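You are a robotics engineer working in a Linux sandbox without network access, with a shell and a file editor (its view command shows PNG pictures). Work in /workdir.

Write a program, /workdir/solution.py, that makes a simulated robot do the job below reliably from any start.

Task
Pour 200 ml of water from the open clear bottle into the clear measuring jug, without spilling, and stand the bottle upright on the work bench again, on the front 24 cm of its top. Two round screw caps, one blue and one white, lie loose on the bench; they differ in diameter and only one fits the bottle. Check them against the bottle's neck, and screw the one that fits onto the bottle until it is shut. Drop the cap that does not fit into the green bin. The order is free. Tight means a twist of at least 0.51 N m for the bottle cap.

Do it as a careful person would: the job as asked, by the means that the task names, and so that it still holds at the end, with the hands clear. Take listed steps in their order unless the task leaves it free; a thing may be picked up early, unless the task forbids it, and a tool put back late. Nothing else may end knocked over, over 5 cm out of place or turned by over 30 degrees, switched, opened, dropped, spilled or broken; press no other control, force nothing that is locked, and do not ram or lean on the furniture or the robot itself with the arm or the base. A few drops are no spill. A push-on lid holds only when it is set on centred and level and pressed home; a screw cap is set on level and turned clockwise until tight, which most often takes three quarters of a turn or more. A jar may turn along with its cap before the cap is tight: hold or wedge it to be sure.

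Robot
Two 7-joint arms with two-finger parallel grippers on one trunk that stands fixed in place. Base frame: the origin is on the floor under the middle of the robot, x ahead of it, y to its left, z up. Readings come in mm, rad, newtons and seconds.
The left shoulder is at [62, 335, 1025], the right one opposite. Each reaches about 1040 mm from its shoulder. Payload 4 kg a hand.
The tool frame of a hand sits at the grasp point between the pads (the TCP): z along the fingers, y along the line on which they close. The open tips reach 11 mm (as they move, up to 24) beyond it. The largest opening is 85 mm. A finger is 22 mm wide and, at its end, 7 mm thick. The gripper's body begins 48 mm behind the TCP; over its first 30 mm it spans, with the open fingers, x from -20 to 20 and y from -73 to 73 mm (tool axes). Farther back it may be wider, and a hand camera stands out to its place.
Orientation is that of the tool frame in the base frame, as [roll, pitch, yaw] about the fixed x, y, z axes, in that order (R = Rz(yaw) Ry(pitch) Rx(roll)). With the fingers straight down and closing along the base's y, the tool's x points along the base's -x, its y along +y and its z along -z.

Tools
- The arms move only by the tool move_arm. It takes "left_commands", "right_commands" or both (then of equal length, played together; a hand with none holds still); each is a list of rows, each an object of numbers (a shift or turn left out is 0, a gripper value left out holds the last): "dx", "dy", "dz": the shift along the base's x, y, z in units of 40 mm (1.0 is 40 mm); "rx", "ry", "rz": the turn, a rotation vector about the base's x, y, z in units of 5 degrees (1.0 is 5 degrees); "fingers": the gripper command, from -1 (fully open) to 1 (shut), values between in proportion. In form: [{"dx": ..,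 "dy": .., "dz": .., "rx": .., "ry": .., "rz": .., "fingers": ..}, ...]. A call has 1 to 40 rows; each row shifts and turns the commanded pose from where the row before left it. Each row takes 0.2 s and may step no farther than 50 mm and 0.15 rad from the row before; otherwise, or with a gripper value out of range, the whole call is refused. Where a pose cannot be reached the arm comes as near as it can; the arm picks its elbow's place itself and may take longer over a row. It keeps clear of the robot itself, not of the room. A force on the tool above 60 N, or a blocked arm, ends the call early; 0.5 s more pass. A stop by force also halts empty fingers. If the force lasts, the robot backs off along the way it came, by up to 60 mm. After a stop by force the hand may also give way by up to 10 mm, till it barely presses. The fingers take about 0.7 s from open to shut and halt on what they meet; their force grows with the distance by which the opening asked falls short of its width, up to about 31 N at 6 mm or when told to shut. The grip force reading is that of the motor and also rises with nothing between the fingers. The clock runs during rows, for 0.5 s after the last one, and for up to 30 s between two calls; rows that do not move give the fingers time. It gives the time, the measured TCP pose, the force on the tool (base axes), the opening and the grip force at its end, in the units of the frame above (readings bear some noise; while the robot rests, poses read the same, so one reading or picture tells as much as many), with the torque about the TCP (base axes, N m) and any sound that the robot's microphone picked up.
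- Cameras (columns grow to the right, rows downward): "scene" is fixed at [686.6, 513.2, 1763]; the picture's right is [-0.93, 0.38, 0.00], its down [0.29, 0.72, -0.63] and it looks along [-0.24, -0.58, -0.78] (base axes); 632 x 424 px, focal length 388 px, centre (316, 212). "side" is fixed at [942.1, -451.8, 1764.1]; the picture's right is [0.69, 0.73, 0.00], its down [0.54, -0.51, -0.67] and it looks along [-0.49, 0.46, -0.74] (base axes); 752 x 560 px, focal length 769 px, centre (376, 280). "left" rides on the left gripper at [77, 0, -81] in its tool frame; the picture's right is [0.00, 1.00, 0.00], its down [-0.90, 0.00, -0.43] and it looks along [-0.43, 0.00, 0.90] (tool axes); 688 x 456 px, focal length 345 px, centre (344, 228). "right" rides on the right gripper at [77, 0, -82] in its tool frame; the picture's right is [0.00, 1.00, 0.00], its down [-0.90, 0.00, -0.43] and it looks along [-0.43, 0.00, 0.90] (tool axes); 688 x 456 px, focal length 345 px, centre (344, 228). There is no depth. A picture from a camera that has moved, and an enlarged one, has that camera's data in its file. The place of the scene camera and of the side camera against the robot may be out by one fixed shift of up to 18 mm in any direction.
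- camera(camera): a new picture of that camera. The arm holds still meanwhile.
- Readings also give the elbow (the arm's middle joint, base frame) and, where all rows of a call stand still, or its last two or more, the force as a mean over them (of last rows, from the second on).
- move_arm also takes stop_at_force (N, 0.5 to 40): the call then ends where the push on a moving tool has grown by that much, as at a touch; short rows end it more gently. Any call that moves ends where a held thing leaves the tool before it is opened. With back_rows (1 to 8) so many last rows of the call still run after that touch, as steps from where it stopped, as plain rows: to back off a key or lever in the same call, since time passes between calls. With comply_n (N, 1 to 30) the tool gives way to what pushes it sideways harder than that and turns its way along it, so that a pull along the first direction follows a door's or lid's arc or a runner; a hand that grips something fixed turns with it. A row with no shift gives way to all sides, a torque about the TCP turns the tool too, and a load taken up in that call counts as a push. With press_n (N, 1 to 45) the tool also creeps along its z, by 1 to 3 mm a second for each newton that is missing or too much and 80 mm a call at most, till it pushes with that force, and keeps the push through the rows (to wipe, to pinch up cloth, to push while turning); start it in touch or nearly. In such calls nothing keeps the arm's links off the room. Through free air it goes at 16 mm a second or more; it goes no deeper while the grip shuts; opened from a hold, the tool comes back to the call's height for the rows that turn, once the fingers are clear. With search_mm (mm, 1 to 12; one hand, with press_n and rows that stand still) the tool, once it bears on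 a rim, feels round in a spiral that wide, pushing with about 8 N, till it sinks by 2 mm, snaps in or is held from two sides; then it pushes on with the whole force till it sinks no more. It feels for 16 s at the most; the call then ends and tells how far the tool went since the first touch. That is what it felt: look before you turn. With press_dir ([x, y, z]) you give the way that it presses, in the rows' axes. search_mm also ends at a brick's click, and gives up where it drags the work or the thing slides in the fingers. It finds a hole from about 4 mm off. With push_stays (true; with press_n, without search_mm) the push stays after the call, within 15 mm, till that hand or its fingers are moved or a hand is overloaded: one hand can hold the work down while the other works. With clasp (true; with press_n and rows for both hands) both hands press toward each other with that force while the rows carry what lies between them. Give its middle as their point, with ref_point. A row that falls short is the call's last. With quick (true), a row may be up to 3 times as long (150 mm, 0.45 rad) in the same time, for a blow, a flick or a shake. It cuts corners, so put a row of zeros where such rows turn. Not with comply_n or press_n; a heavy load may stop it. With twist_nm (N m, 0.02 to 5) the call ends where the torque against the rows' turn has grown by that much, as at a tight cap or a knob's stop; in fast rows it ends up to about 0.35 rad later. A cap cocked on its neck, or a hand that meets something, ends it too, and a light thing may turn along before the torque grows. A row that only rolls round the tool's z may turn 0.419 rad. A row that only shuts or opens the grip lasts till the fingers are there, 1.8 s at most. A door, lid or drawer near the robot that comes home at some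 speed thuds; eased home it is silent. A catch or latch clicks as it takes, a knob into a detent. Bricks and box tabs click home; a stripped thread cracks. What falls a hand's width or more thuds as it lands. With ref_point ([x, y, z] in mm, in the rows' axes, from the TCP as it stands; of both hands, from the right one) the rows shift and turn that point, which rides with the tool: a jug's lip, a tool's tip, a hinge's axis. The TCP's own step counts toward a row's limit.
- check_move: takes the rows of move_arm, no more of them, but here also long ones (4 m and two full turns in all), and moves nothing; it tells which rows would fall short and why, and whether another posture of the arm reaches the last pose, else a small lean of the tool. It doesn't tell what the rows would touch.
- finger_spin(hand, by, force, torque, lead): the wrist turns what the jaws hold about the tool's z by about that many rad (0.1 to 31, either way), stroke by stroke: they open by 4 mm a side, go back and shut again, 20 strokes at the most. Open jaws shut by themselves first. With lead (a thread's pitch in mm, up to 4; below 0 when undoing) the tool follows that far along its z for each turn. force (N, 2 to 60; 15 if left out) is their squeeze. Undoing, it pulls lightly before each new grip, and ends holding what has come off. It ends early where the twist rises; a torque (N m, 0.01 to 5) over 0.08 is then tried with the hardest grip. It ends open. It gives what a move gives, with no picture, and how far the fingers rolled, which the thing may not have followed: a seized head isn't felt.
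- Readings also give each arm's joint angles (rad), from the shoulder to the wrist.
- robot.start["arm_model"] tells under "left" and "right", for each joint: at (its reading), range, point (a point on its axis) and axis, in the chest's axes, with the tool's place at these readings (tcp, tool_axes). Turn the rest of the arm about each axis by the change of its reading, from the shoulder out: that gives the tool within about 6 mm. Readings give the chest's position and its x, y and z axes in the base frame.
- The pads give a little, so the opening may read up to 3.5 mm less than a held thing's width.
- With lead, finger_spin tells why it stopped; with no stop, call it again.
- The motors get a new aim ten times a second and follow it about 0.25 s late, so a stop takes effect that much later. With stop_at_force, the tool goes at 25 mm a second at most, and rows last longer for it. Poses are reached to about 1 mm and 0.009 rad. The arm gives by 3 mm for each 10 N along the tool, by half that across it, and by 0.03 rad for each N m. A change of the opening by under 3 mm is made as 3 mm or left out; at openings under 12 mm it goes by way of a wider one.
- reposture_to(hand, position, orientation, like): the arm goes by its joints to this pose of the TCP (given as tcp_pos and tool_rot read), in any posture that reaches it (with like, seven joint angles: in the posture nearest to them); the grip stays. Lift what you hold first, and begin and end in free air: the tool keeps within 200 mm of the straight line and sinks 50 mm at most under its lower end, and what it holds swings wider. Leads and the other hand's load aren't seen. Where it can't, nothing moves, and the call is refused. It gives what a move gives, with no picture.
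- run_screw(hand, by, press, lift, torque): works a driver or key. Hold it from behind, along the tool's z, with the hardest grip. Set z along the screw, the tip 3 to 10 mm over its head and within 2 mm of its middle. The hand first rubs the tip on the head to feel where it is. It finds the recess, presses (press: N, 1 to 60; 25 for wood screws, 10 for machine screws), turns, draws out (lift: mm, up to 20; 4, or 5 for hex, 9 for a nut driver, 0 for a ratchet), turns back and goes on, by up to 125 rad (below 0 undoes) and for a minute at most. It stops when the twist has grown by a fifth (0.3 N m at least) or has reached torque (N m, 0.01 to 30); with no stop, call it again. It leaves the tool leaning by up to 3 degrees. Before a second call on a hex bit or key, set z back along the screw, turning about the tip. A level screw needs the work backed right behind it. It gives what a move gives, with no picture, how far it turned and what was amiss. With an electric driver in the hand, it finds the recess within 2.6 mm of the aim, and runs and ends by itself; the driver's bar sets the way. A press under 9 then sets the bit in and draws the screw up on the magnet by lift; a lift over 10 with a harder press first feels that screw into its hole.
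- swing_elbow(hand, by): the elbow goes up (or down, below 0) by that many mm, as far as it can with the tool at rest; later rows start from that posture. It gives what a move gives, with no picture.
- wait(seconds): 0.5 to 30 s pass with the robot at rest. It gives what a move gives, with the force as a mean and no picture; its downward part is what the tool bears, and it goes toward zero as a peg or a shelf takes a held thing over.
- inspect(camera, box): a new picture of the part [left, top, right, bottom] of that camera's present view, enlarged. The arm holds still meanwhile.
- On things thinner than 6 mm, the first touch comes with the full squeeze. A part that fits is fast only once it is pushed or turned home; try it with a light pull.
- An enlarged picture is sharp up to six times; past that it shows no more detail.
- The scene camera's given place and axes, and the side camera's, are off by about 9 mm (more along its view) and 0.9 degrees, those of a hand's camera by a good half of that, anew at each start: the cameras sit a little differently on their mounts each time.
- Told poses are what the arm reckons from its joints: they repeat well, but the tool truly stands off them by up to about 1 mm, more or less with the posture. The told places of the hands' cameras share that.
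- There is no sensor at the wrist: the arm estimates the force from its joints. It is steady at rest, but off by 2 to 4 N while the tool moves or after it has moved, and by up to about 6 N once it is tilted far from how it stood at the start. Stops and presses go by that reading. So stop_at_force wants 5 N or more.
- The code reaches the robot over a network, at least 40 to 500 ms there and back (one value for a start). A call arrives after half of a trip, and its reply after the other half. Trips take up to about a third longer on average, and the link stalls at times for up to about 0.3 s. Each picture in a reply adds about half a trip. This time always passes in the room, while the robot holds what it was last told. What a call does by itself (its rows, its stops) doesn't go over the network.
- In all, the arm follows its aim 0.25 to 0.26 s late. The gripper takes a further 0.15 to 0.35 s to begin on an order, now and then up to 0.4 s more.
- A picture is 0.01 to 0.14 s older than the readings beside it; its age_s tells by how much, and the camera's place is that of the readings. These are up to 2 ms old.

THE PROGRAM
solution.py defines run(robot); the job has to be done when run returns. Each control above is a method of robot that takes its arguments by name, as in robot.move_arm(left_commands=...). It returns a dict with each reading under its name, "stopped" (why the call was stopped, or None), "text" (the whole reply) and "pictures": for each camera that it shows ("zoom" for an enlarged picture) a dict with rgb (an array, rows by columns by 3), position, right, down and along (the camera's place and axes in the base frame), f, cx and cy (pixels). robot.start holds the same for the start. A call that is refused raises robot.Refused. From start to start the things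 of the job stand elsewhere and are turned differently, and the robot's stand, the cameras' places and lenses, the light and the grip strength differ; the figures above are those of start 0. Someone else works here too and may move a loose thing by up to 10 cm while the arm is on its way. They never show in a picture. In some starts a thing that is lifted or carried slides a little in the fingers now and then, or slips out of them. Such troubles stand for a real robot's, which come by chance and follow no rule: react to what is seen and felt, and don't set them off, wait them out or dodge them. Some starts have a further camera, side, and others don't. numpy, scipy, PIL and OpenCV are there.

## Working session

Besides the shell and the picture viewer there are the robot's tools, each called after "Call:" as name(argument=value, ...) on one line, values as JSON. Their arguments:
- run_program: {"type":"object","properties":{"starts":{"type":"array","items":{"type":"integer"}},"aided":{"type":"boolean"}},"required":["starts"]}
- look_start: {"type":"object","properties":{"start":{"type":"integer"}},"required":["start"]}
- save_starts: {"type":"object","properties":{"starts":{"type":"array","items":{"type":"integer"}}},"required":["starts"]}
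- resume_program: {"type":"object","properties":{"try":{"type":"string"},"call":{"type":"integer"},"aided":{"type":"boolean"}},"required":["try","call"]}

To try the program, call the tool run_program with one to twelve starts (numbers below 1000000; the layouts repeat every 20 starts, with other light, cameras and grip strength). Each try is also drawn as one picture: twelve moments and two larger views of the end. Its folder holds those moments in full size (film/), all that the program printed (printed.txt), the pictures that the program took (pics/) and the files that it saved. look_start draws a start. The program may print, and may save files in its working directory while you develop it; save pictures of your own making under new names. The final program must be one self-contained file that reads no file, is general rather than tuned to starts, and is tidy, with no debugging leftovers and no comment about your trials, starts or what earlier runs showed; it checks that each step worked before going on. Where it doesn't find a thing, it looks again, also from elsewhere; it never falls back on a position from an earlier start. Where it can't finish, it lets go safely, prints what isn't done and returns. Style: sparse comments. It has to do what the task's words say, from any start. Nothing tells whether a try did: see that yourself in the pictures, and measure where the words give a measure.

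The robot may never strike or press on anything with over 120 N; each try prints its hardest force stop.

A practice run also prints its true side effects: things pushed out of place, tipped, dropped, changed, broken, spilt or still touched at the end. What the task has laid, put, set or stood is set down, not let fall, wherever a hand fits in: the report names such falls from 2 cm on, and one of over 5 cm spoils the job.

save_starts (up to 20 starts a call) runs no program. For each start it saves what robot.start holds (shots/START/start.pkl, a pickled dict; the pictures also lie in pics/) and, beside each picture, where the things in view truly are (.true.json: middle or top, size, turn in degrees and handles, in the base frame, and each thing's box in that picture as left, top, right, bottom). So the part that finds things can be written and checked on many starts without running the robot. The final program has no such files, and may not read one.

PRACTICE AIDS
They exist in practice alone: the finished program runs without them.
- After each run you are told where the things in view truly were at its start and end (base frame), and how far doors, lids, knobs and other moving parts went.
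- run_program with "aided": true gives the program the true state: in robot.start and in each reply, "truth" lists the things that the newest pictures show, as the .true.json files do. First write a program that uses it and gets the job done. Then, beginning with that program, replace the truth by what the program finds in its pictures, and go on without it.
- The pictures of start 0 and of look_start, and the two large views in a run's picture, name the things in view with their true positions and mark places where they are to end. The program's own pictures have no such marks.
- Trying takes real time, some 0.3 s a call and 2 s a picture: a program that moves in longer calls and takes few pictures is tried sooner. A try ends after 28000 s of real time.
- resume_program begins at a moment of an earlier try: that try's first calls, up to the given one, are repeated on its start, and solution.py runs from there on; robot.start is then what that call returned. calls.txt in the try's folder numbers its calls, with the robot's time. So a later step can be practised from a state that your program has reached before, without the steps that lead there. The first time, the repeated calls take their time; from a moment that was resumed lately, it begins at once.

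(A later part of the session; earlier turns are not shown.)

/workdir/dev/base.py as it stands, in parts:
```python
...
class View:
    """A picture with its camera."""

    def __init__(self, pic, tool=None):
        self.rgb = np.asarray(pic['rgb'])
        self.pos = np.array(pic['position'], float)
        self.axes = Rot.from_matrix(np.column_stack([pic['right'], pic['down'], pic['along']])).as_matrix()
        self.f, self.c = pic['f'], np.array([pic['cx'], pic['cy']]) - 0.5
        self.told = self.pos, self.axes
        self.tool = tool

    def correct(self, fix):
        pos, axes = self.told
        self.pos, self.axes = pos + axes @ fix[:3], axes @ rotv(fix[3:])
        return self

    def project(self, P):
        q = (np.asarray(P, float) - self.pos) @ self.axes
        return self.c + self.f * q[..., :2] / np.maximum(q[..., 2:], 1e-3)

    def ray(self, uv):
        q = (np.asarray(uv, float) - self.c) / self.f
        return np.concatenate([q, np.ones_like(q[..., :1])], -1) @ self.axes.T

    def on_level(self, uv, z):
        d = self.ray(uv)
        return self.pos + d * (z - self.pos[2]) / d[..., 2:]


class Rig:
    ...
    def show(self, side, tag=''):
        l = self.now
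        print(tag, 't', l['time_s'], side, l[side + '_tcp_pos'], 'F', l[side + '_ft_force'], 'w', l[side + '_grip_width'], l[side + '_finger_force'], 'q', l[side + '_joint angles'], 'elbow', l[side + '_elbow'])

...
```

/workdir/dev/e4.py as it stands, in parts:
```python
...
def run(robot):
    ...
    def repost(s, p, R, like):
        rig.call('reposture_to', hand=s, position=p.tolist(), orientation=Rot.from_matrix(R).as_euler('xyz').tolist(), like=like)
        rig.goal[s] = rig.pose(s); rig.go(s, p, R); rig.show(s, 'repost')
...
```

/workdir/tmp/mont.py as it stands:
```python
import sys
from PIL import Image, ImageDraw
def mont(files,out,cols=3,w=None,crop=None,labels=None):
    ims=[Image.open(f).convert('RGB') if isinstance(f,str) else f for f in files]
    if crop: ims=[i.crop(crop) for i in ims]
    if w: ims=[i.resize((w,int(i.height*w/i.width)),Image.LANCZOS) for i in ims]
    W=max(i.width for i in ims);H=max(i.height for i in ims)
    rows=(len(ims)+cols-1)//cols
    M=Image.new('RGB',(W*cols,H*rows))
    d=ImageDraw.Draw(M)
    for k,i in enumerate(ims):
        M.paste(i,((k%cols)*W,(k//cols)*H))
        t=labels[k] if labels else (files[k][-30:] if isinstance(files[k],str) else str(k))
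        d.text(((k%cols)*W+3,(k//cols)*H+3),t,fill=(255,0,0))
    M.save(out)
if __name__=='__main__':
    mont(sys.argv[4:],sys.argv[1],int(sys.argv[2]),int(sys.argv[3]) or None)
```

View /workdir/tmp/m1.png

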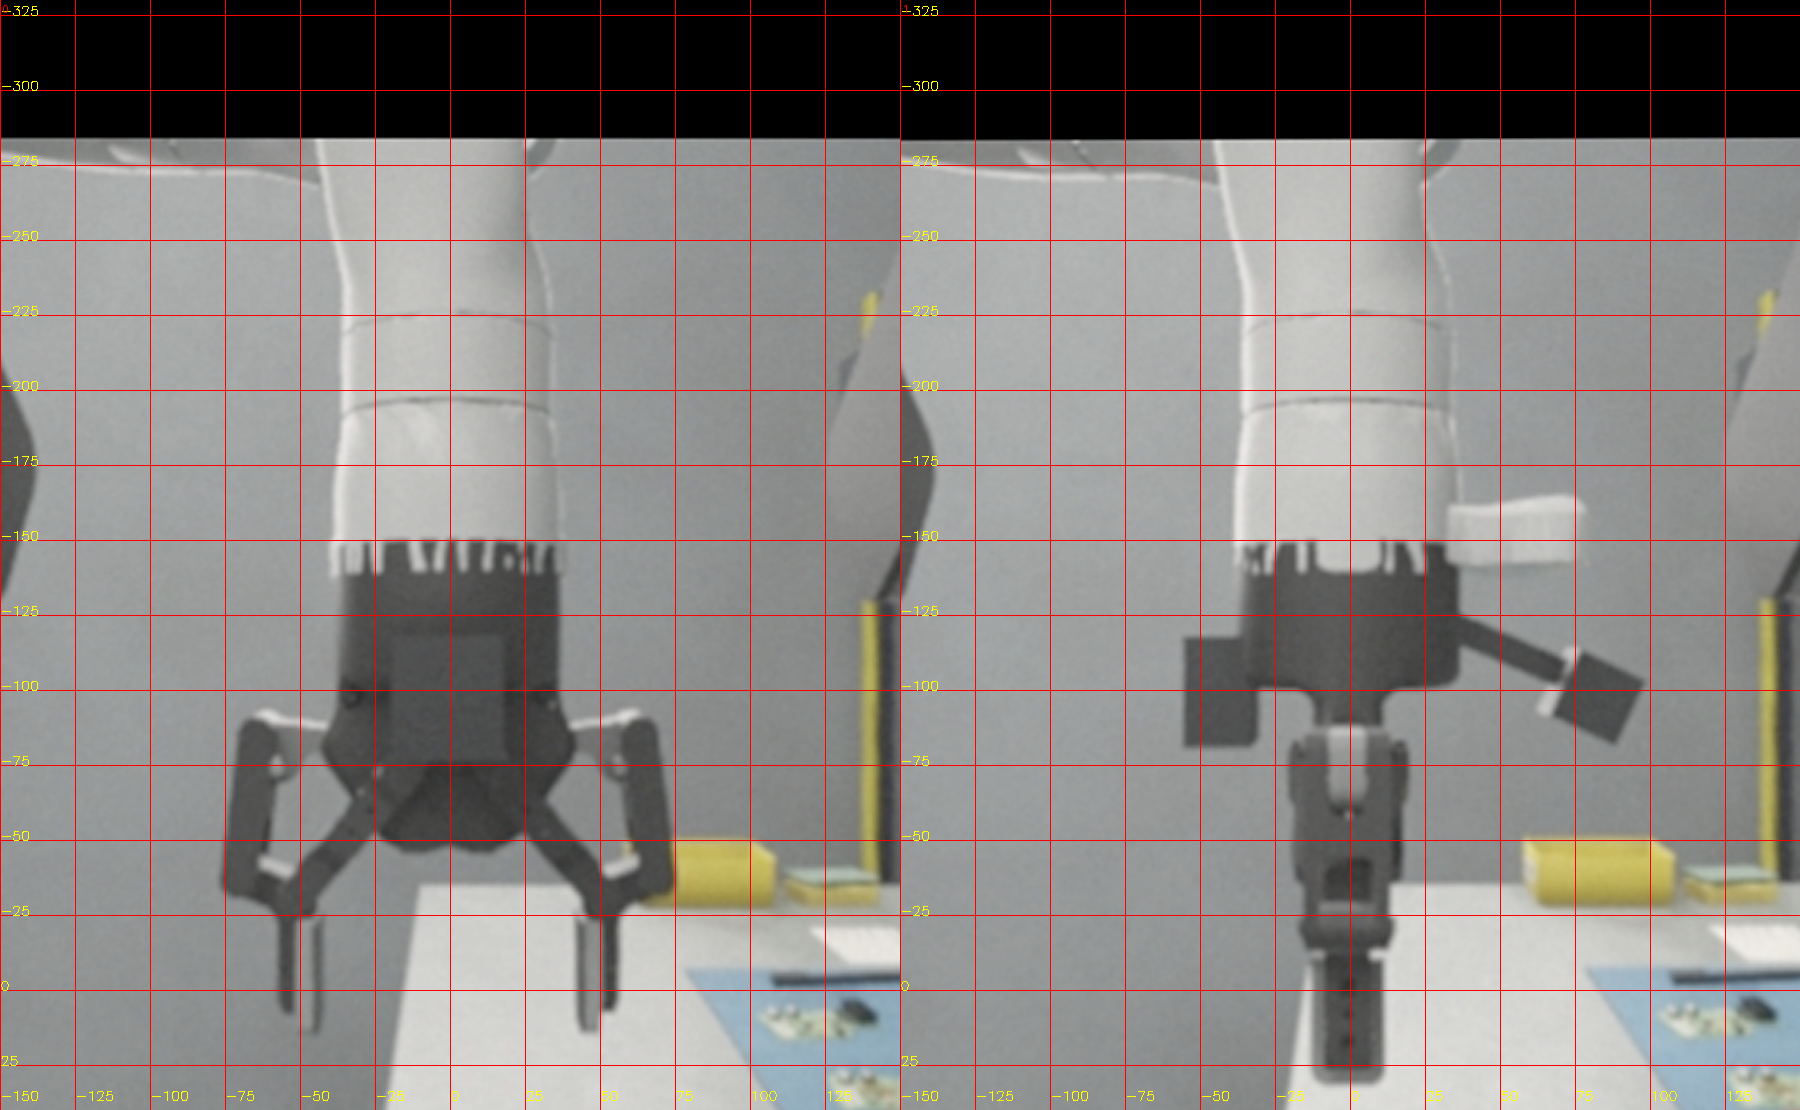

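```bash
cd /workdir && cat > dev/p0_head.py <<'E'
"""Pours 200 ml into the jug, stands the bottle, screws on the cap that fits and bins the other."""
import itertools

import cv2
import numpy as np
from scipy.optimize import least_squares
from scipy.spatial.transform import Rotation as Rot

UP = np.array([0.0, 0.0, 1.0])
SIDES = ('left', 'right')

# Sizes in mm; outlines are (heights, radii).
BOTTLE_R, BOTTLE_H, NECK_R, COLLAR_R, COLLAR_Z = 36, 198, 18, 21, 180.5
BOTTLE_OUTLINE = (0, 133, 177, BOTTLE_H), (BOTTLE_R, BOTTLE_R, COLLAR_R, COLLAR_R)
JUG_H, JUG_FOOT_R, JUG_RIM_R, JUG_WALL, JUG_FLOOR = 145, 50, 60, 2, 4
CAP_H = 16
BIN_SIZE = np.array([160, 115, 60])
FRONT_STRIP = 240


class Trouble(Exception):
    pass


def norm(v):
    return np.linalg.norm(v, axis=-1)


def unit(v):
    return v / np.maximum(norm(v), 1e-9)[..., None]


def rotv(v):
    return Rot.from_rotvec(v).as_matrix()


def logv(R):
    return Rot.from_matrix(R).as_rotvec()


def toward(heading):
    a = np.radians(heading)
    return np.stack([np.cos(a), np.sin(a), 0 * a], -1)


def aim(heading, dip, roll=0):
    """Tool axes with the fingers toward a heading and dipped below level; at roll 0 the camera is on top."""
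    z = toward(heading) * np.cos(np.radians(dip)) - UP * np.sin(np.radians(dip))
    y = toward(heading - 90)
    return rotv(z * np.radians(roll)) @ np.column_stack([np.cross(y, z), y, z])


def circle(r, z, n=48):
    return r * toward(np.arange(n) * 360 / n) + z * UP


def grid(*axes):
    return np.stack(np.meshgrid(*axes, indexing='ij'), -1)


def span(half, step):
    return np.arange(-round(half / step), round(half / step) + 1) * step


def jug_radius(z):
    return JUG_FOOT_R + (JUG_RIM_R - JUG_FOOT_R) * z / JUG_H


E
cat > dev/p1_view.py <<'E'
def sample(image, uv):
    """The image's values at these pixels; zero outside it."""
    flat = uv.reshape(-1, 2).astype(np.float32)
    padded = np.resize(flat, (len(flat) // 1024 + 1, 1024, 2))
    out = cv2.remap(image, padded, None, cv2.INTER_LINEAR)
    return out.reshape(-1, *image.shape[2:])[:len(flat)].reshape(uv.shape[:-1] + image.shape[2:])


def blur(image, sigma):
    return cv2.GaussianBlur(np.float32(image), (0, 0), sigma)


class View:
    """A picture with its camera."""

    def __init__(self, pic, fix=np.zeros(6)):
        self.rgb = np.float32(pic['rgb'])
        self.f, self.c = pic['f'], np.array([pic['cx'], pic['cy']]) - 0.5
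        axes = Rot.from_matrix(np.column_stack([pic['right'], pic['down'], pic['along']])).as_matrix()
        self.told = np.array(pic['position'], float), axes
        self.correct(fix)

    def correct(self, fix):
        pos, axes = self.told
        self.pos, self.axes = pos + axes @ fix[:3], axes @ rotv(fix[3:])
        return self

    def project(self, P):
        q = (P - self.pos) @ self.axes
        return self.c + self.f * q[..., :2] / np.maximum(q[..., 2:], 1e-3)

    def shows(self, P):
        uv = self.project(P)
        return ((uv > 1) & (uv < np.array(self.rgb.shape[1::-1]) - 2)).all(-1)

    @cached_property
    def grain(self):
        """Direction of the edge at each pixel, as a doubled angle; faint edges count almost like strong ones."""
        smooth = blur(np.log(self.rgb + 12), 0.9)
        gy, gx = np.gradient(smooth, axis=(0, 1))
        power = (gx * gx + gy * gy).sum(2)
        field = np.dstack([(gx * gx - gy * gy).sum(2), (2 * gx * gy).sum(2)])
        return blur(field / (power + max(4 * np.percentile(power, 30), 6e-5))[..., None], 1.0)

    def tint(self, channel, others):
        own, rest = self.rgb[..., channel], self.rgb[..., others].max(2)
        tint = blur((own - rest) / (own + rest + 20), 0.7)
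        return tint - np.median(tint[self.rgb.sum(2) > np.percentile(self.rgb.sum(2), 60)])

    @cached_property
    def blue(self):
        return np.clip(self.tint(2, [0]) / 0.15, 0, 1)

    @cached_property
    def green(self):
        return np.clip(self.tint(1, [0, 2]) / 0.06 - 0.7, 0, 1)

    def along(self, curve):
        """How well edges run along a curve [..., point, 3], at each of its points, from -1 to 1."""
        uv = self.project(curve)
        tx, ty = np.moveaxis(unit(np.gradient(uv, axis=-2)), -1, 0)
        field = sample(self.grain, uv)
        return field[..., 0] * (ty * ty - tx * tx) - field[..., 1] * 2 * tx * ty

    def edges_near(self, image, P, across, reach):
        """Steepest rise of the image within reach (px) of each point: its pixel, the way across, its slope."""
        uv = self.project(P)
        t = unit(self.project(P + 0.1 * across[0]) - uv)
        n = t[:, ::-1] * [1, -1]
        n *= np.sign(((self.project(P + 0.1 * across[1]) - uv) * n).sum(1))[:, None]
        steps = span(reach, 0.1)
        q = uv[:, None] + n[:, None] * steps[:, None]
        rise = sample(image, q + 0.8 * n[:, None]) - sample(image, q - 0.8 * n[:, None])
        rise = rise if rise.ndim == 2 else norm(rise)
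        top = np.maximum(rise - 0.8 * rise.max(1, keepdims=True), 1e-9)
        return uv + n * (top @ steps / top.sum(1))[:, None], n, rise.max(1) * self.shows(P)


def pad_edges():
    """Points on the edges of the open finger pads (tool axes), with the way along and toward the bright side."""
    lines = [((-11, 42.6, -18), (-11, 42.6, 6), (-1, 0, 0)), ((-7, 42.6, PAD[0]), (7, 42.6, PAD[0]), (0, 0, 1)),
             ((11, 45, PAD[1]), (11, 48, PAD[1]), (0, 0, 1)), ((11, PAD[2], -24), (11, PAD[2], 5), (0, 1, 0)),
             ((11, 45, PAD[3]), (11, 48, PAD[3]), (0, 0, 1)), ((11, PAD[4], -24), (11, PAD[4], -8), (0, -1, 0))]
    rows = [(P, unit(b - a), bright) for a, b, bright in np.array(lines)
            for P in np.linspace(a, b, max(5, int(norm(b - a) / 1.5)))]
    return np.moveaxis(np.concatenate([rows, np.multiply(rows, [1, -1, 1])]), 1, 0)


def calibrate(views, mount):
    """Shift and turn of a hand camera on its mount, from the finger pads that all its pictures show."""
    eye = View(dict(rgb=np.mean([v.rgb for v in views], 0), f=views[0].f, position=mount[0],
                    **dict(zip(('cx', 'cy'), views[0].c + 0.5)), **dict(zip(('right', 'down', 'along'), mount[1].T))))
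    grey = eye.rgb.mean(2)
    P, *across = pad_edges()
    n = eye.edges_near(grey, P, across, 1)[1]
    shifts = grid(span(12, 0.8), span(12, 0.8), span(18, 1.2)).reshape(-1, 3)
    uv = eye.project(P - (shifts @ eye.axes.T)[:, None])
    rise = sample(blur(grey, 1.5), uv + 1.5 * n) - sample(blur(grey, 1.5), uv - 1.5 * n)
    x = np.r_[shifts[np.clip(rise, -15, 15).sum(1).argmax()], 0, 0, 0, 0]
    for reach in (4, 2.5, 2, 2):
        seen, n, slope = eye.correct(x[:6]).edges_near(blur(grey, 0.7), P, across, reach)

        def misses(x):
            off = ((eye.correct(x[:6]).project(P) - seen) * n).sum(1) + x[6] * np.clip(slope / 30, 0, 1)
            return np.r_[off * np.clip(slope / 8, 0, 1), x[3:6] / 0.03, x[6]]

        x = least_squares(misses, x, loss='cauchy', f_scale=0.25, x_scale=[1] * 3 + [0.01] * 3 + [1]).x
    DBG['cal'] = (eye, seen, n, slope, x)
    if np.median(abs(misses(x))) > 0.5:
        raise Trouble('a hand camera does not show the fingers where they should be')
    return x[:6]


E
sed -i 's/^import itertools$/import itertools\nfrom functools import cached_property/' dev/p0_head.py
cat > tmp/lg2.py <<'E'
import pickle,sys,glob,time,os
sys.path.insert(0,'/workdir/tmp')
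from mont import mont
from PIL import Image
DBG={}
PAD=[11,7.2,43.85,-26.5,48.9]
for f in sorted(glob.glob('/workdir/dev/p[0-9]_*.py')): exec(compile(open(f).read(),f,'exec'))
np.set_printoptions(precision=2,suppress=True,linewidth=220)
def pose_of(now,s): return np.array(now[s+'_tcp_pos']),Rot.from_euler('xyz',now[s+'_tool_rot']).as_matrix()
def load(run,cal=True):
    start,log=pickle.load(open(f'/workdir/runs/{run}/log.pkl','rb'))
    out={};cur='survey';now=dict(start);T={t['name']:t for t in start.get('truth',[])};allv=[]
    def add(tag,pic,s,now):
        v=View(pic); v.side=s; v.tool=pose_of(now,s) if s in SIDES else None; v.truth=dict(T); v.now=dict(now); v.tag=tag
        out.setdefault(tag,[]).append(v); allv.append(v)
    for s in SIDES: add('start',start['pictures'][s],s,now)
    for n,a,r,dt in log:
        now.update(r); T.update({t['name']:t for t in r.get('truth',[])})
        if n=='tag': cur=a['tag']; out.setdefault(cur,[])
        elif n in('camera','inspect'): add(cur,list(r['pictures'].values())[0],a['camera'],now)
    out['fix']={};out['cal']={}
    if cal:
      for s in SIDES:
        vs=[v for v in out['start']+out['survey'] if v.side==s][:5]; p,R=vs[0].tool
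        fix=calibrate(vs,(R.T@(vs[0].told[0]-p),R.T@vs[0].told[1])); out['fix'][s]=fix; out['cal'][s]=DBG.get('cal')
        for v in allv:
            if v.side==s: v.correct(fix)
    out['all']=allv
    return start,log,out
def truth(k):
    import json; T={}
    for f in glob.glob(f'/workdir/shots/{k%20}/pics/*.true.json'):
        d=json.load(open(f))
        for t in (d if isinstance(d,list) else d.get('things',d)): T[t['name']]=t
    return T
def im(v,flip=False):
    a=v.rgb if hasattr(v,'rgb') else v
    return Image.fromarray(np.ascontiguousarray(np.clip(a[::-1,::-1] if flip else a,0,255).astype('uint8')))
def draw(v,curves,scale=1,flip=False,box=None,col=(255,0,0)):
    a=np.clip(v.rgb,0,255).astype('uint8'); o=np.zeros(2)
    if box is not None: a=a[box[1]:box[3],box[0]:box[2]]; o=np.array(box[:2])
    a=cv2.resize(a,None,fx=scale,fy=scale,interpolation=cv2.INTER_CUBIC)
    for c in curves:
        for u in (v.project(c).reshape(-1,2)+.5-o)*scale-.5:
            if abs(u).max()<1e4: cv2.circle(a,tuple(np.round(u).astype(int).tolist()),1,col,-1)
    return im(a,flip)
E
cat > tmp/f3.py <<'E'
exec(open('tmp/lg2.py').read())
runs=[r[5:] for r in sorted(glob.glob('runs/00[456]*'))]
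for it in range(3):
    C=[]
    for r in runs:
        o=load(r)[2]; C+=[o['cal'][s] for s in SIDES]
    def res(pad,c,x):
        global PAD; PAD=pad; eye,seen,n,slope,_=c
        return (((eye.correct(x[:6]).project(pad_edges()[0])-seen)*n).sum(1)+x[6]*np.clip(slope/30,0,1))*np.clip(slope/8,0,1)
    pad=np.array(PAD,float); H=np.zeros((5,5)); g=np.zeros(5); rms=[]
    for c in C:
        x=c[4]; r0=res(pad,c,x); w=1/np.sqrt(1+(r0/.25)**2); rms.append(np.median(abs(r0)))
        A=np.array([res(pad+d,c,x)-r0 for d in np.eye(5)*.01]).T/.01*w[:,None]
        B=np.array([res(pad,c,x+d)-r0 for d in np.eye(7)*1e-4]).T/1e-4*w[:,None]
        B=np.vstack([B,np.diag([.05,.05,.03,33,33,33,1])]); A=np.vstack([A,np.zeros((7,5))]); r=np.r_[r0*w,x*[.05,.05,.03,33,33,33,1]]
        Pj=np.eye(len(B))-B@np.linalg.pinv(B); H+=A.T@Pj@A; g+=A.T@Pj@r
    PAD=list(pad-np.linalg.solve(H+np.eye(5)*10,g)); print(np.array(PAD),np.sqrt(np.diag(np.linalg.inv(H)))*.2,np.mean(rms),np.max(rms))
X=np.array([c[4] for c in C]); X[:,3:6]*=57.3; print(X); print(X.mean(0),X.std(0))
E
time python tmp/f3.py
```

```text
[ 10.93   7.31  43.94 -26.53  49.04] [1.18 1.18 0.03 1.18 0.01] 0.08779563595159501 0.10779794927164753
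[ 10.91   7.35  43.98 -26.54  49.07] [1.18 1.18 0.03 1.18 0.01] 0.04645173673461855 0.07393340677645915
[ 10.9    7.37  44.   -26.54  49.07] [1.18 1.18 0.03 1.18 0.01] 0.04529762003609681 0.06997398682213163
[[  0.84   2.89   3.38  -0.22   0.16   0.13  -0.16]
 [  1.21   0.9   -6.88   0.02  -0.09  -0.36  -0.05]
 [  0.38   2.79  -3.92  -0.13   0.13  -0.52  -0.04]
 [  0.22   3.33  -0.84   0.57  -0.35   0.06  -0.11]
 [  3.83   5.1    9.01   0.17  -0.15  -0.53  -0.02]
 [  0.53   9.1   -3.23  -0.69   0.16  -0.04   0.11]
 [ -1.     5.79  -4.57   0.19  -0.26  -0.26   0.07]
 [  4.58   5.66  -9.44  -0.31  -0.55  -0.02  -0.28]
 [  4.12   0.43  -8.28  -0.02   1.01   0.6   -0.08]
 [ -3.17   1.     0.76   0.69   0.05   0.17  -0.2 ]
 [  0.78   2.93   3.35  -0.18   0.18   0.12  -0.16]
 [  1.22   0.9   -6.88   0.02  -0.1   -0.36  -0.04]
 [ -1.28   1.22  -4.31   0.06  -0.13  -0.02   0.11]
 [ -2.56   3.55   4.49   0.25   0.36   0.04   0.04]
 [ -4.59   0.56  -5.66   0.17  -0.66  -0.84  -0.06]
 [ -6.13   3.56  -8.67  -0.28   0.15  -0.22   0.11]
 [ -3.45   3.68   5.03   0.34  -0.21   0.22  -0.27]
 [  0.61   4.52   9.6    0.12   0.57   0.45   0.12]
 [ -2.96   1.63  -7.09   0.32   0.04   0.16  -0.12]
 [  3.92   1.86 -12.49  -0.12  -0.11  -0.28   0.  ]
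 [  4.12   0.45  -8.29  -0.     1.01   0.6   -0.08]
 [ -3.15   1.     0.76   0.7    0.04   0.17  -0.2 ]
 [ -2.36  -3.29 -14.41   0.12   0.36   0.6   -0.05]
 [  1.35  -3.14   6.32  -0.1    0.14   0.36   0.04]]
[-0.12  2.35 -2.59  0.07  0.07  0.01 -0.05] [2.93 2.66 6.55 0.31 0.39 0.37 0.11]
real	0m28.290s
user	0m22.769s
sys	0m7.277s
```

```bash
cd /workdir && sed -i 's/^PAD=.*/PAD=[11,7.47,44.0,-26.44,49.07]/' tmp/lg2.py && cat > dev/p2_find.py <<'E'
def climb(score, start, steps, rounds=3):
    """Refines a guess on ever finer grids; returns it with its score."""
    best = np.array(start, float)
    for k in range(rounds):
        tries = best + grid(*[span(3, 1) * s / 2.5 ** k if s else [0] for s in steps]).reshape(-1, len(best))
        scores = score(tries)
        best = tries[scores.argmax()]
    return best, scores.max()


def area(centre, half, step):
    half = np.broadcast_to(half, 2)
    return centre + grid(span(half[0], step), span(half[1], step), [0]).reshape(-1, 3)


def in_parts(score, places):
    return np.concatenate([score(part) for part in np.array_split(places, len(places) // 3000 + 1)])


def peaks(places, scores, count, apart):
    scores, found = scores.copy(), []
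    for _ in range(count):
        found.append(places[scores.argmax()])
        scores[norm(places[:, :2] - found[-1][:2]) < apart] = -np.inf
    return found


def outline_score(views, curves):
    return sum(v.along(curves).mean(-1) for v in views)


def showing(views, P):
    """How many of the views show these points, counting those in part."""
    return sum(v.shows(P).mean() for v in views)


def collar_score(views, feet):
    """How much a thin blue ring stands out where the collar of a bottle with this foot would be."""
    ring = feet[:, None] + circle(COLLAR_R - 1, COLLAR_Z, 24)
    total = 0
    for v in views:
        uv = v.project(ring)
        t = unit(np.gradient(uv, axis=-2))
        aside = t[..., ::-1] * [1, -1] * (5.5 * v.f / norm(ring - v.pos))[..., None]
        around = np.maximum(sample(v.blue, uv + aside), sample(v.blue, uv - aside))
        total = total + np.maximum(sample(v.blue, uv) - around, -0.2).mean(-1)
    return total


def jug_score(views, feet):
    rim = outline_score(views, feet[:, None] + circle(JUG_RIM_R - 1, JUG_H))
    foot = outline_score(views, feet[:, None] + circle(JUG_FOOT_R - JUG_WALL, JUG_FLOOR))
    heights = np.linspace(10, JUG_H - 10, 12)[:, None]
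    flanks = 0
    for v, sign in itertools.product(views, (1, -1)):
        to_eye = (v.pos - feet) * [1, 1, 0]
        cos = (jug_radius(v.pos[2] - feet[:, 2]) / norm(to_eye))[:, None]
        out = unit(to_eye) * cos + sign * np.cross(UP, unit(to_eye)) * np.sqrt(np.maximum(1 - cos ** 2, 0))
        line = feet[:, None] + out[:, None] * (jug_radius(heights) - 0.5) + heights * UP
        flanks = flanks + v.along(line).mean(-1) * (cos[:, 0] < 0.9)
    return (rim + foot + flanks / 2) / 3


def fit_disc(views, top, r, free):
    """Fits a level circle [x, y, z, r] to the edges near it; free lists what may change."""
    x = np.r_[top, r]
    out = circle(1, 0, 72)
    for reach in (2.5, 1.2, 0.8):
        seen = [v.edges_near(blur(v.rgb, 0.7), x[:3] + x[3] * out, (np.cross(UP, out), out),
                             max(reach * v.f / norm(v.pos - x[:3]), 1.5)) for v in views]

        def misses(values):
            x[free] = values
            return np.concatenate([((v.project(x[:3] + x[3] * out) - uv) * n).sum(1) * np.clip(slope / 12, 0, 1)
                                   for v, (uv, n, slope) in zip(views, seen)])

        misses(least_squares(misses, x[free], loss='cauchy', f_scale=0.4).x)
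    return x[:3], x[3]


def bin_score(views, places):
    """Share of the views in which these points show green."""
    green = sum(sample(v.green, v.project(places)) for v in views)
    return green / np.maximum(sum(v.shows(places) & (sample(v.rgb, v.project(places)).sum(-1) > 150) for v in views), 1)
E
cat > tmp/g1.py <<'E'
exec(open('tmp/lg2.py').read())
for r in ('006_start0','006_start12'):
    s,l,o=load(r); T=truth(int(r[9:]))
    for nm,rr in (('canister cap',24),('bottle cap',21)):
        c=np.array(T[nm]['centre'])+8*UP
        for sd in SIDES:
            vs=[v for v in o['start']+o['survey'] if v.side==sd and v.shows(c+circle(rr,0)).all()]
            print(r,nm,sd,[ (fit_disc([v],c,rr-.5,[0,1,3])[0]-c)[:2].round(1).tolist() for v in vs], (lambda a:(a[0]-c,round(a[1],2)))(fit_disc(vs,c,rr-.5,[0,1,2,3])) if vs else '')
        for t in ('over','near','at'):
            v=o[t+' '+nm][0]; a=fit_disc([v],c,rr-.5,[0,1,3]); print('   ',t,v.tool[1].T@(a[0]-c),round(a[1],2))
        vs=[o[t+' '+nm][0] for t in ('over','near','at')]; a=fit_disc(vs,c,rr-.5,[0,1,2,3]); print('   all',v.tool[1].T@(a[0]-c),round(a[1],2))
I=[]
for nm,rr in (('canister cap',24),('bottle cap',21)):
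    c=np.array(T[nm]['centre'])+8*UP
    for t in('over','near'):
        v=o[t+' '+nm][0]; u=v.project(c).astype(int); I.append(draw(v,[c+circle(rr,0),c+circle(rr,-16)],5,box=[u[0]-80,u[1]-80,u[0]+80,u[1]+70]))
mont(I,'tmp/m1.png',2)
E
time python tmp/g1.py
```

```text
006_start0 canister cap left [[-1.3, 0.4], [-0.9, -0.0], [-1.7, -0.9], [-0.9, -1.2]] (array([-1.15, -0.05,  0.53]), np.float64(23.85))
006_start0 canister cap right [[-0.5, 0.2], [-0.6, -0.6], [0.7, -1.2], [-0.4, -2.4]] (array([-0.09, -0.28, -1.61]), np.float64(24.1))
    over [-1.32  0.82 -0.  ] 23.71
    near [-1.18  0.79 -0.  ] 23.64
    at [-0.98  0.59 -0.  ] 23.47
   all [-1.76  0.72  0.99] 23.79
006_start0 bottle cap left [[-1.3, -0.1], [-0.7, -0.4], [-2.0, -0.3], [-0.8, -1.4], [-0.8, -1.2]] (array([-1.12, -0.54,  0.44]), np.float64(20.59))
006_start0 bottle cap right [[-1.0, -0.5], [-1.0, -1.4], [0.2, -2.4], [-0.2, -4.5]] (array([-0.11,  0.75, -2.71]), np.float64(20.62))
    over [-1.02 -0.94 -0.01] 20.55
    near [-0.92 -0.84 -0.  ] 20.46
    at [-0.7  -0.76 -0.  ] 20.48
   all [-1.39 -0.87  0.79] 20.62
006_start12 canister cap left [[1.5, -0.2], [1.4, -0.5], [-0.6, -0.9], [0.2, -1.5]] (array([0.53, 0.28, 2.03]), np.float64(23.79))
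006_start12 canister cap right [[0.9, -0.0], [1.0, -0.4], [-1.2, -1.2], [-1.5, 0.2]] (array([-0.14, -1.75,  2.29]), np.float64(23.69))
    over [-0.42  2.05  0.  ] 23.72
    near [-0.4   1.72  0.  ] 23.65
    at [-0.28  1.91 -0.  ] 23.54
   all [-0.68  1.9   0.48] 23.69
006_start12 bottle cap left [[1.5, -0.2], [1.6, -0.5], [-0.2, 0.5], [-0.4, -1.5], [0.5, -1.6]] (array([ 0.62, -0.66,  2.51]), np.float64(20.53))
006_start12 bottle cap right [[0.5, -0.1], [-1.4, 0.3]] (array([-0.51, -1.4 ,  1.39]), np.float64(20.45))
    over [-1.54  0.91  0.01] 20.57
    near [-1.47  0.66  0.01] 20.54
    at [-1.07  0.68  0.  ] 20.5
   all [-2.1   0.77  1.12] 20.7
real	0m4.280s
user	0m3.613s
sys	0m0.947s
```

View /workdir/tmp/m1.png

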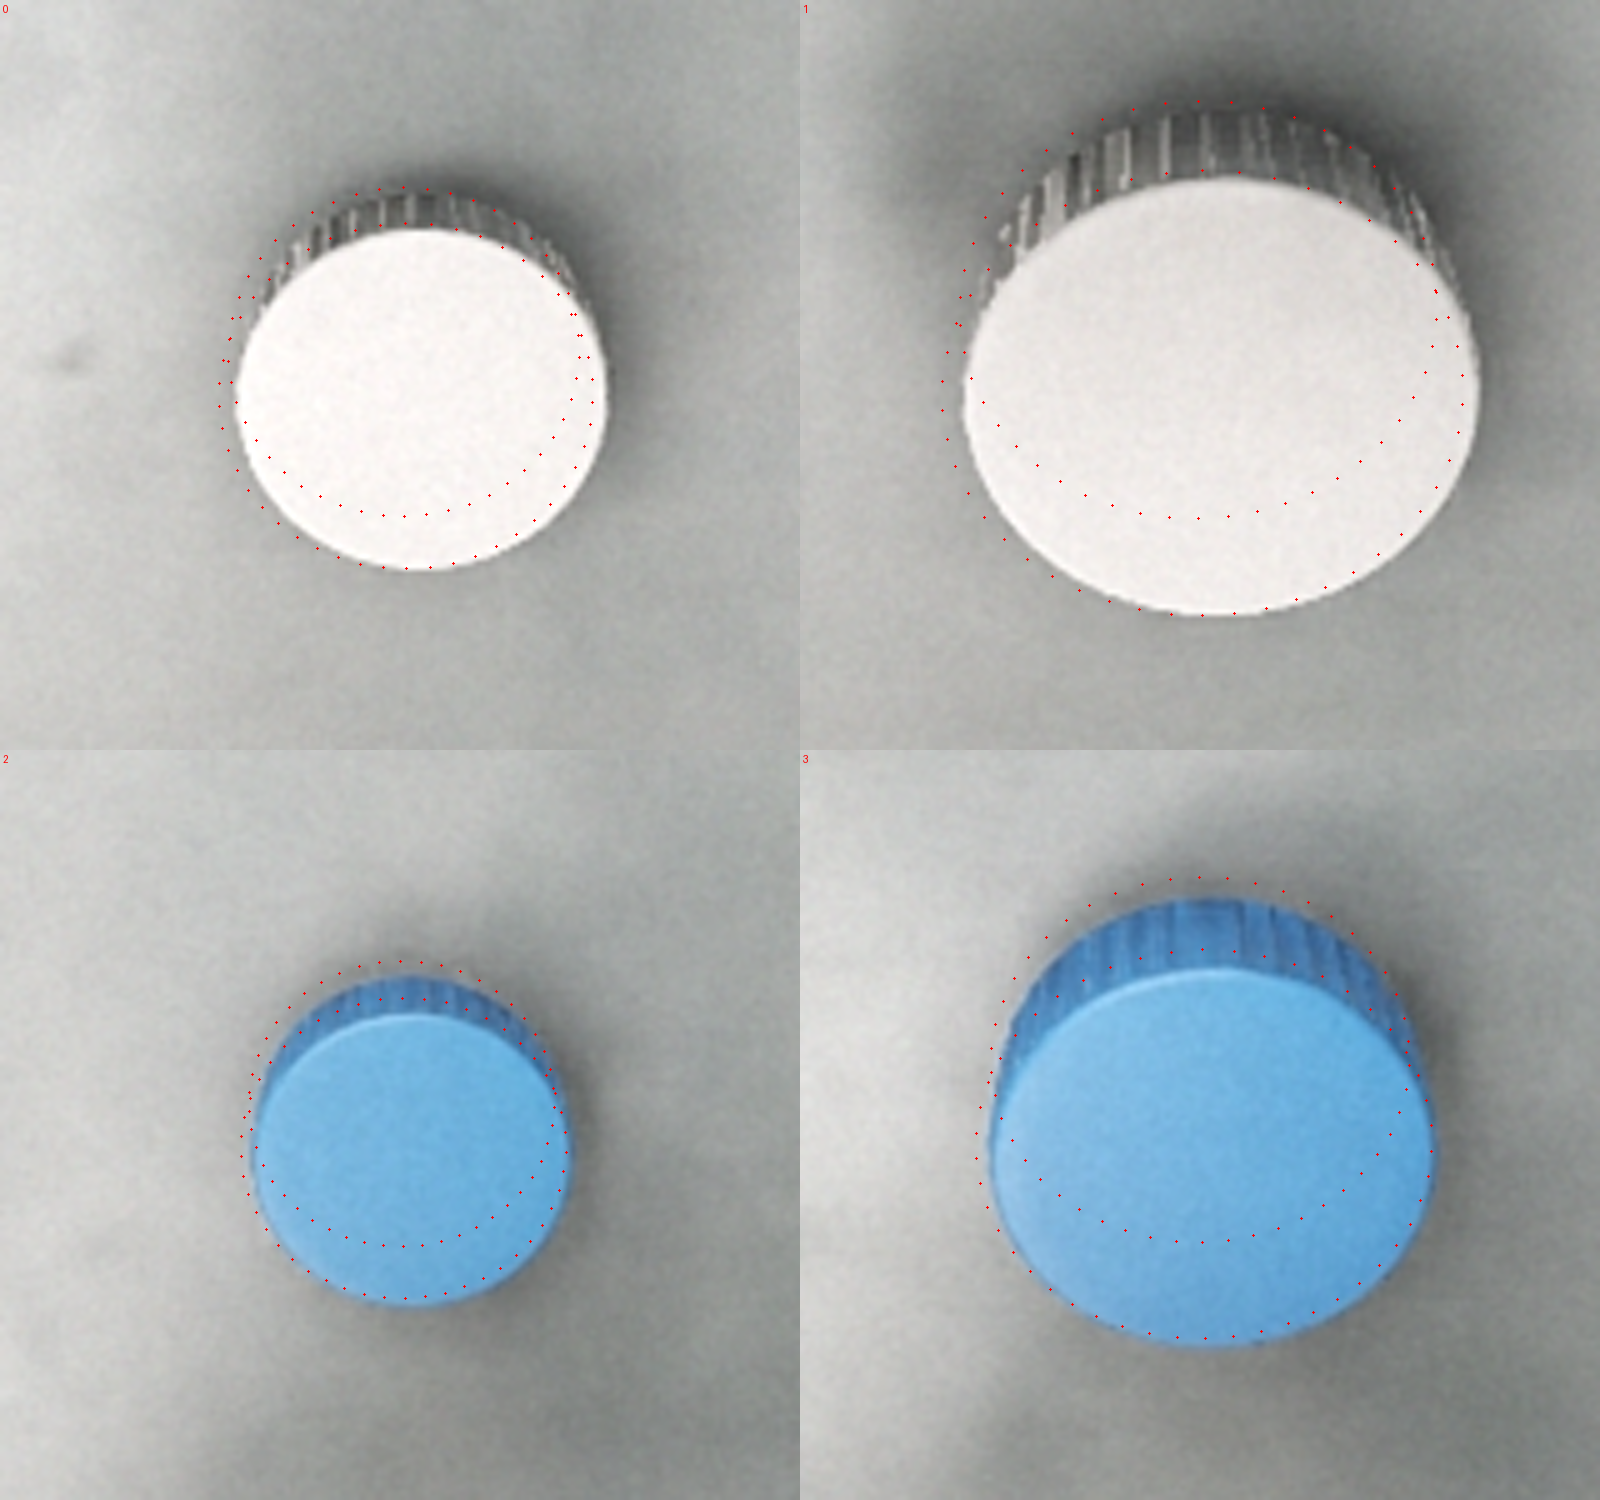

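```bash
cd /workdir && cat > tmp/g2.py <<'E'
exec(open('tmp/lg2.py').read())
runs=[r[5:] for r in sorted(glob.glob('runs/00[456]*'))]
I=[]
for r in runs:
    if r=='005_start1' or r=='005_start0': continue
    s,l,o=load(r); T=truth(int(r[9:])); vs=o['start']+o['survey'][:8]; t0=time.time()
    A=area(np.array([590,-40,880.]),(240,480),3); shp=(161,321)
    maps=[]
    sc=in_parts(lambda f:collar_score(vs,f),A); maps.append(sc)
    pk=peaks(A,sc,2,30); res=[climb(lambda f:collar_score(vs,f),p,(1.5,1.5,2)) for p in pk]
    out=f"{r} bottle {res[0][0]-T['water bottle']['centre']+99*UP} {res[0][1]:.2f} /{showing(vs,res[0][0]+circle(20,180)):.1f} 2nd {res[1][1]:.2f}"
    t1=time.time()
    sc=in_parts(lambda f:jug_score(vs,f),A); maps.append(sc)
    pk=peaks(A,sc,3,15); res=[climb(lambda f:jug_score(vs,f),p,(1.5,1.5,2)) for p in pk]
    out+=f" | jug {res[0][0]-np.r_[T['measuring jug']['centre'][:2],880]} {res[0][1]:.2f} /{showing(vs,res[0][0]+circle(55,70)):.1f} 2nd {res[1][1]:.2f} {res[2][1]:.2f}"
    t2=time.time()
    f=lambda q:np.max([outline_score(vs,q[:,None]+circle(r,16,24)) for r in (20.5,23.5)],0)
    sc=in_parts(f,A); maps.append(sc)
    pk=peaks(A,sc,4,30); res=[climb(f,p,(1.5,1.5,2)) for p in pk]
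    out+=" | caps "+' '.join(f"{a.round()} {b:.1f}/{showing(vs,a+circle(22,16)):.1f}" for a,b in res)
    t3=time.time()
    sc=bin_score(vs,A+60*UP); maps.append(sc)
    print(out,np.round([t1-t0,t2-t1,t3-t2],1))
    if len(I)<16: I+=[Image.fromarray((np.clip(m/m.max(),0,1)*255).astype('uint8').reshape(shp)[::-1,::-1]) for m in maps]
mont(I,'tmp/m1.png',4,480)
E
time python tmp/g2.py
```

```text
004_start1 bottle [-0.4  -0.36  2.32] 2.50 /8.5 2nd 0.32 | jug [12.9 -4.1  0.8] 2.74 /6.3 2nd 1.63 1.49 | caps [ 530. -131.  881.] 8.0/9.0 [529.  69. 881.] 7.9/9.0 [817.  26. 889.] 2.7/9.0 [ 791. -233.  882.] 1.9/9.0 [1.5 5.  1.7]
004_start10 bottle [-0.24  0.02  1.12] 2.36 /5.9 2nd 0.38 | jug [11.64  8.64 -3.2 ] 3.14 /6.4 2nd 1.68 1.29 | caps [430.  71. 878.] 7.6/8.9 [ 429. -130.  878.] 7.0/8.7 [754.  24. 889.] 4.7/9.0 [751. -56. 889.] 3.3/9.3 [1.4 5.1 1.9]
004_start3 bottle [-0.64  0.5   1.68] 2.06 /6.0 2nd 0.28 | jug [ -6.4 -11.5  -2. ] 3.44 /6.2 2nd 1.54 1.58 | caps [479. 121. 881.] 6.8/9.0 [479. -79. 881.] 4.6/8.0 [805.  77. 889.] 4.1/9.0 [802. -11. 889.] 3.5/9.4 [1.6 6.6 2.2]
004_start7 bottle [-0.58 -2.42  1.76] 1.93 /7.4 2nd 0.42 | jug [16.14 -0.26 -2.  ] 4.02 /8.1 2nd 2.76 1.53 | caps [480. 119. 878.] 7.3/9.0 [479. -81. 879.] 5.3/8.0 [805.  73. 889.] 4.5/9.0 [804. -14. 888.] 3.2/9.6 [1.5 6.9 2.7]
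005_start2 bottle [ 2.   -0.76  0.48] 2.81 /7.0 2nd 0.51 | jug [-13.36  -4.36  -1.52] 4.58 /8.6 2nd 1.48 1.49 | caps [481. 119. 878.] 7.6/9.0 [481. -81. 879.] 6.2/8.0 [808.  74. 887.] 4.2/8.0 [805. -12. 889.] 3.4/8.6 [1.6 5.  1.8]
005_start4 bottle [ 0.36 -0.6   2.32] 3.27 /8.3 2nd 0.40 | jug [-3.9  13.36 -0.8 ] 3.56 /7.8 2nd 1.34 1.24 | caps [480. 119. 881.] 7.6/9.0 [480. -80. 881.] 6.1/8.0 [808.  74. 888.] 3.7/8.1 [805. -14. 889.] 3.3/8.8 [1.5 5.1 1.8]
005_start5 bottle [-0.4  -0.74  1.52] 3.11 /7.7 2nd 0.48 | jug [ -0.5  -14.26   0.48] 4.32 /8.4 2nd 3.47 1.38 | caps [480. 169. 880.] 7.2/8.2 [480. -30. 880.] 6.6/8.0 [805. 125. 889.] 3.2/8.0 [802.  39. 889.] 2.7/8.0 [1.5 5.5 2.3]
005_start8 bottle [-0.36 -0.5   1.2 ] 3.38 /8.0 2nd 0.34 | jug [ -7.4  -12.86  -0.16] 3.92 /7.4 2nd 1.51 1.75 | caps [ 480. -130.  880.] 8.2/9.0 [480.  69. 880.] 7.8/9.0 [805.  23. 889.] 4.4/8.3 [805. -62. 888.] 3.5/8.8 [1.5 5.9 1.8]
006_start0 bottle [-1.04 -0.6   0.88] 3.13 /7.5 2nd 0.44 | jug [-1.5  14.9  -0.48] 3.80 /8.2 2nd 1.56 2.79 | caps [479. 119. 879.] 7.5/9.0 [479. -81. 880.] 6.9/8.1 [803. -14. 889.] 3.6/8.9 [764. -16. 887.] 3.0/9.5 [1.6 5.5 1.8]
006_start12 bottle [-0.64 -1.1   2.32] 3.06 /7.8 2nd 0.30 | jug [  9.64 -10.24   0.96] 4.20 /8.6 2nd 1.19 2.31 | caps [480. 169. 881.] 7.2/8.4 [480. -31. 881.] 6.4/8.0 [806. 122. 889.] 3.2/8.0 [766. 126. 885.] 2.1/8.7 [1.5 5.9 2.7]
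real	1m44.916s
user	1m44.969s
sys	0m5.709s
```

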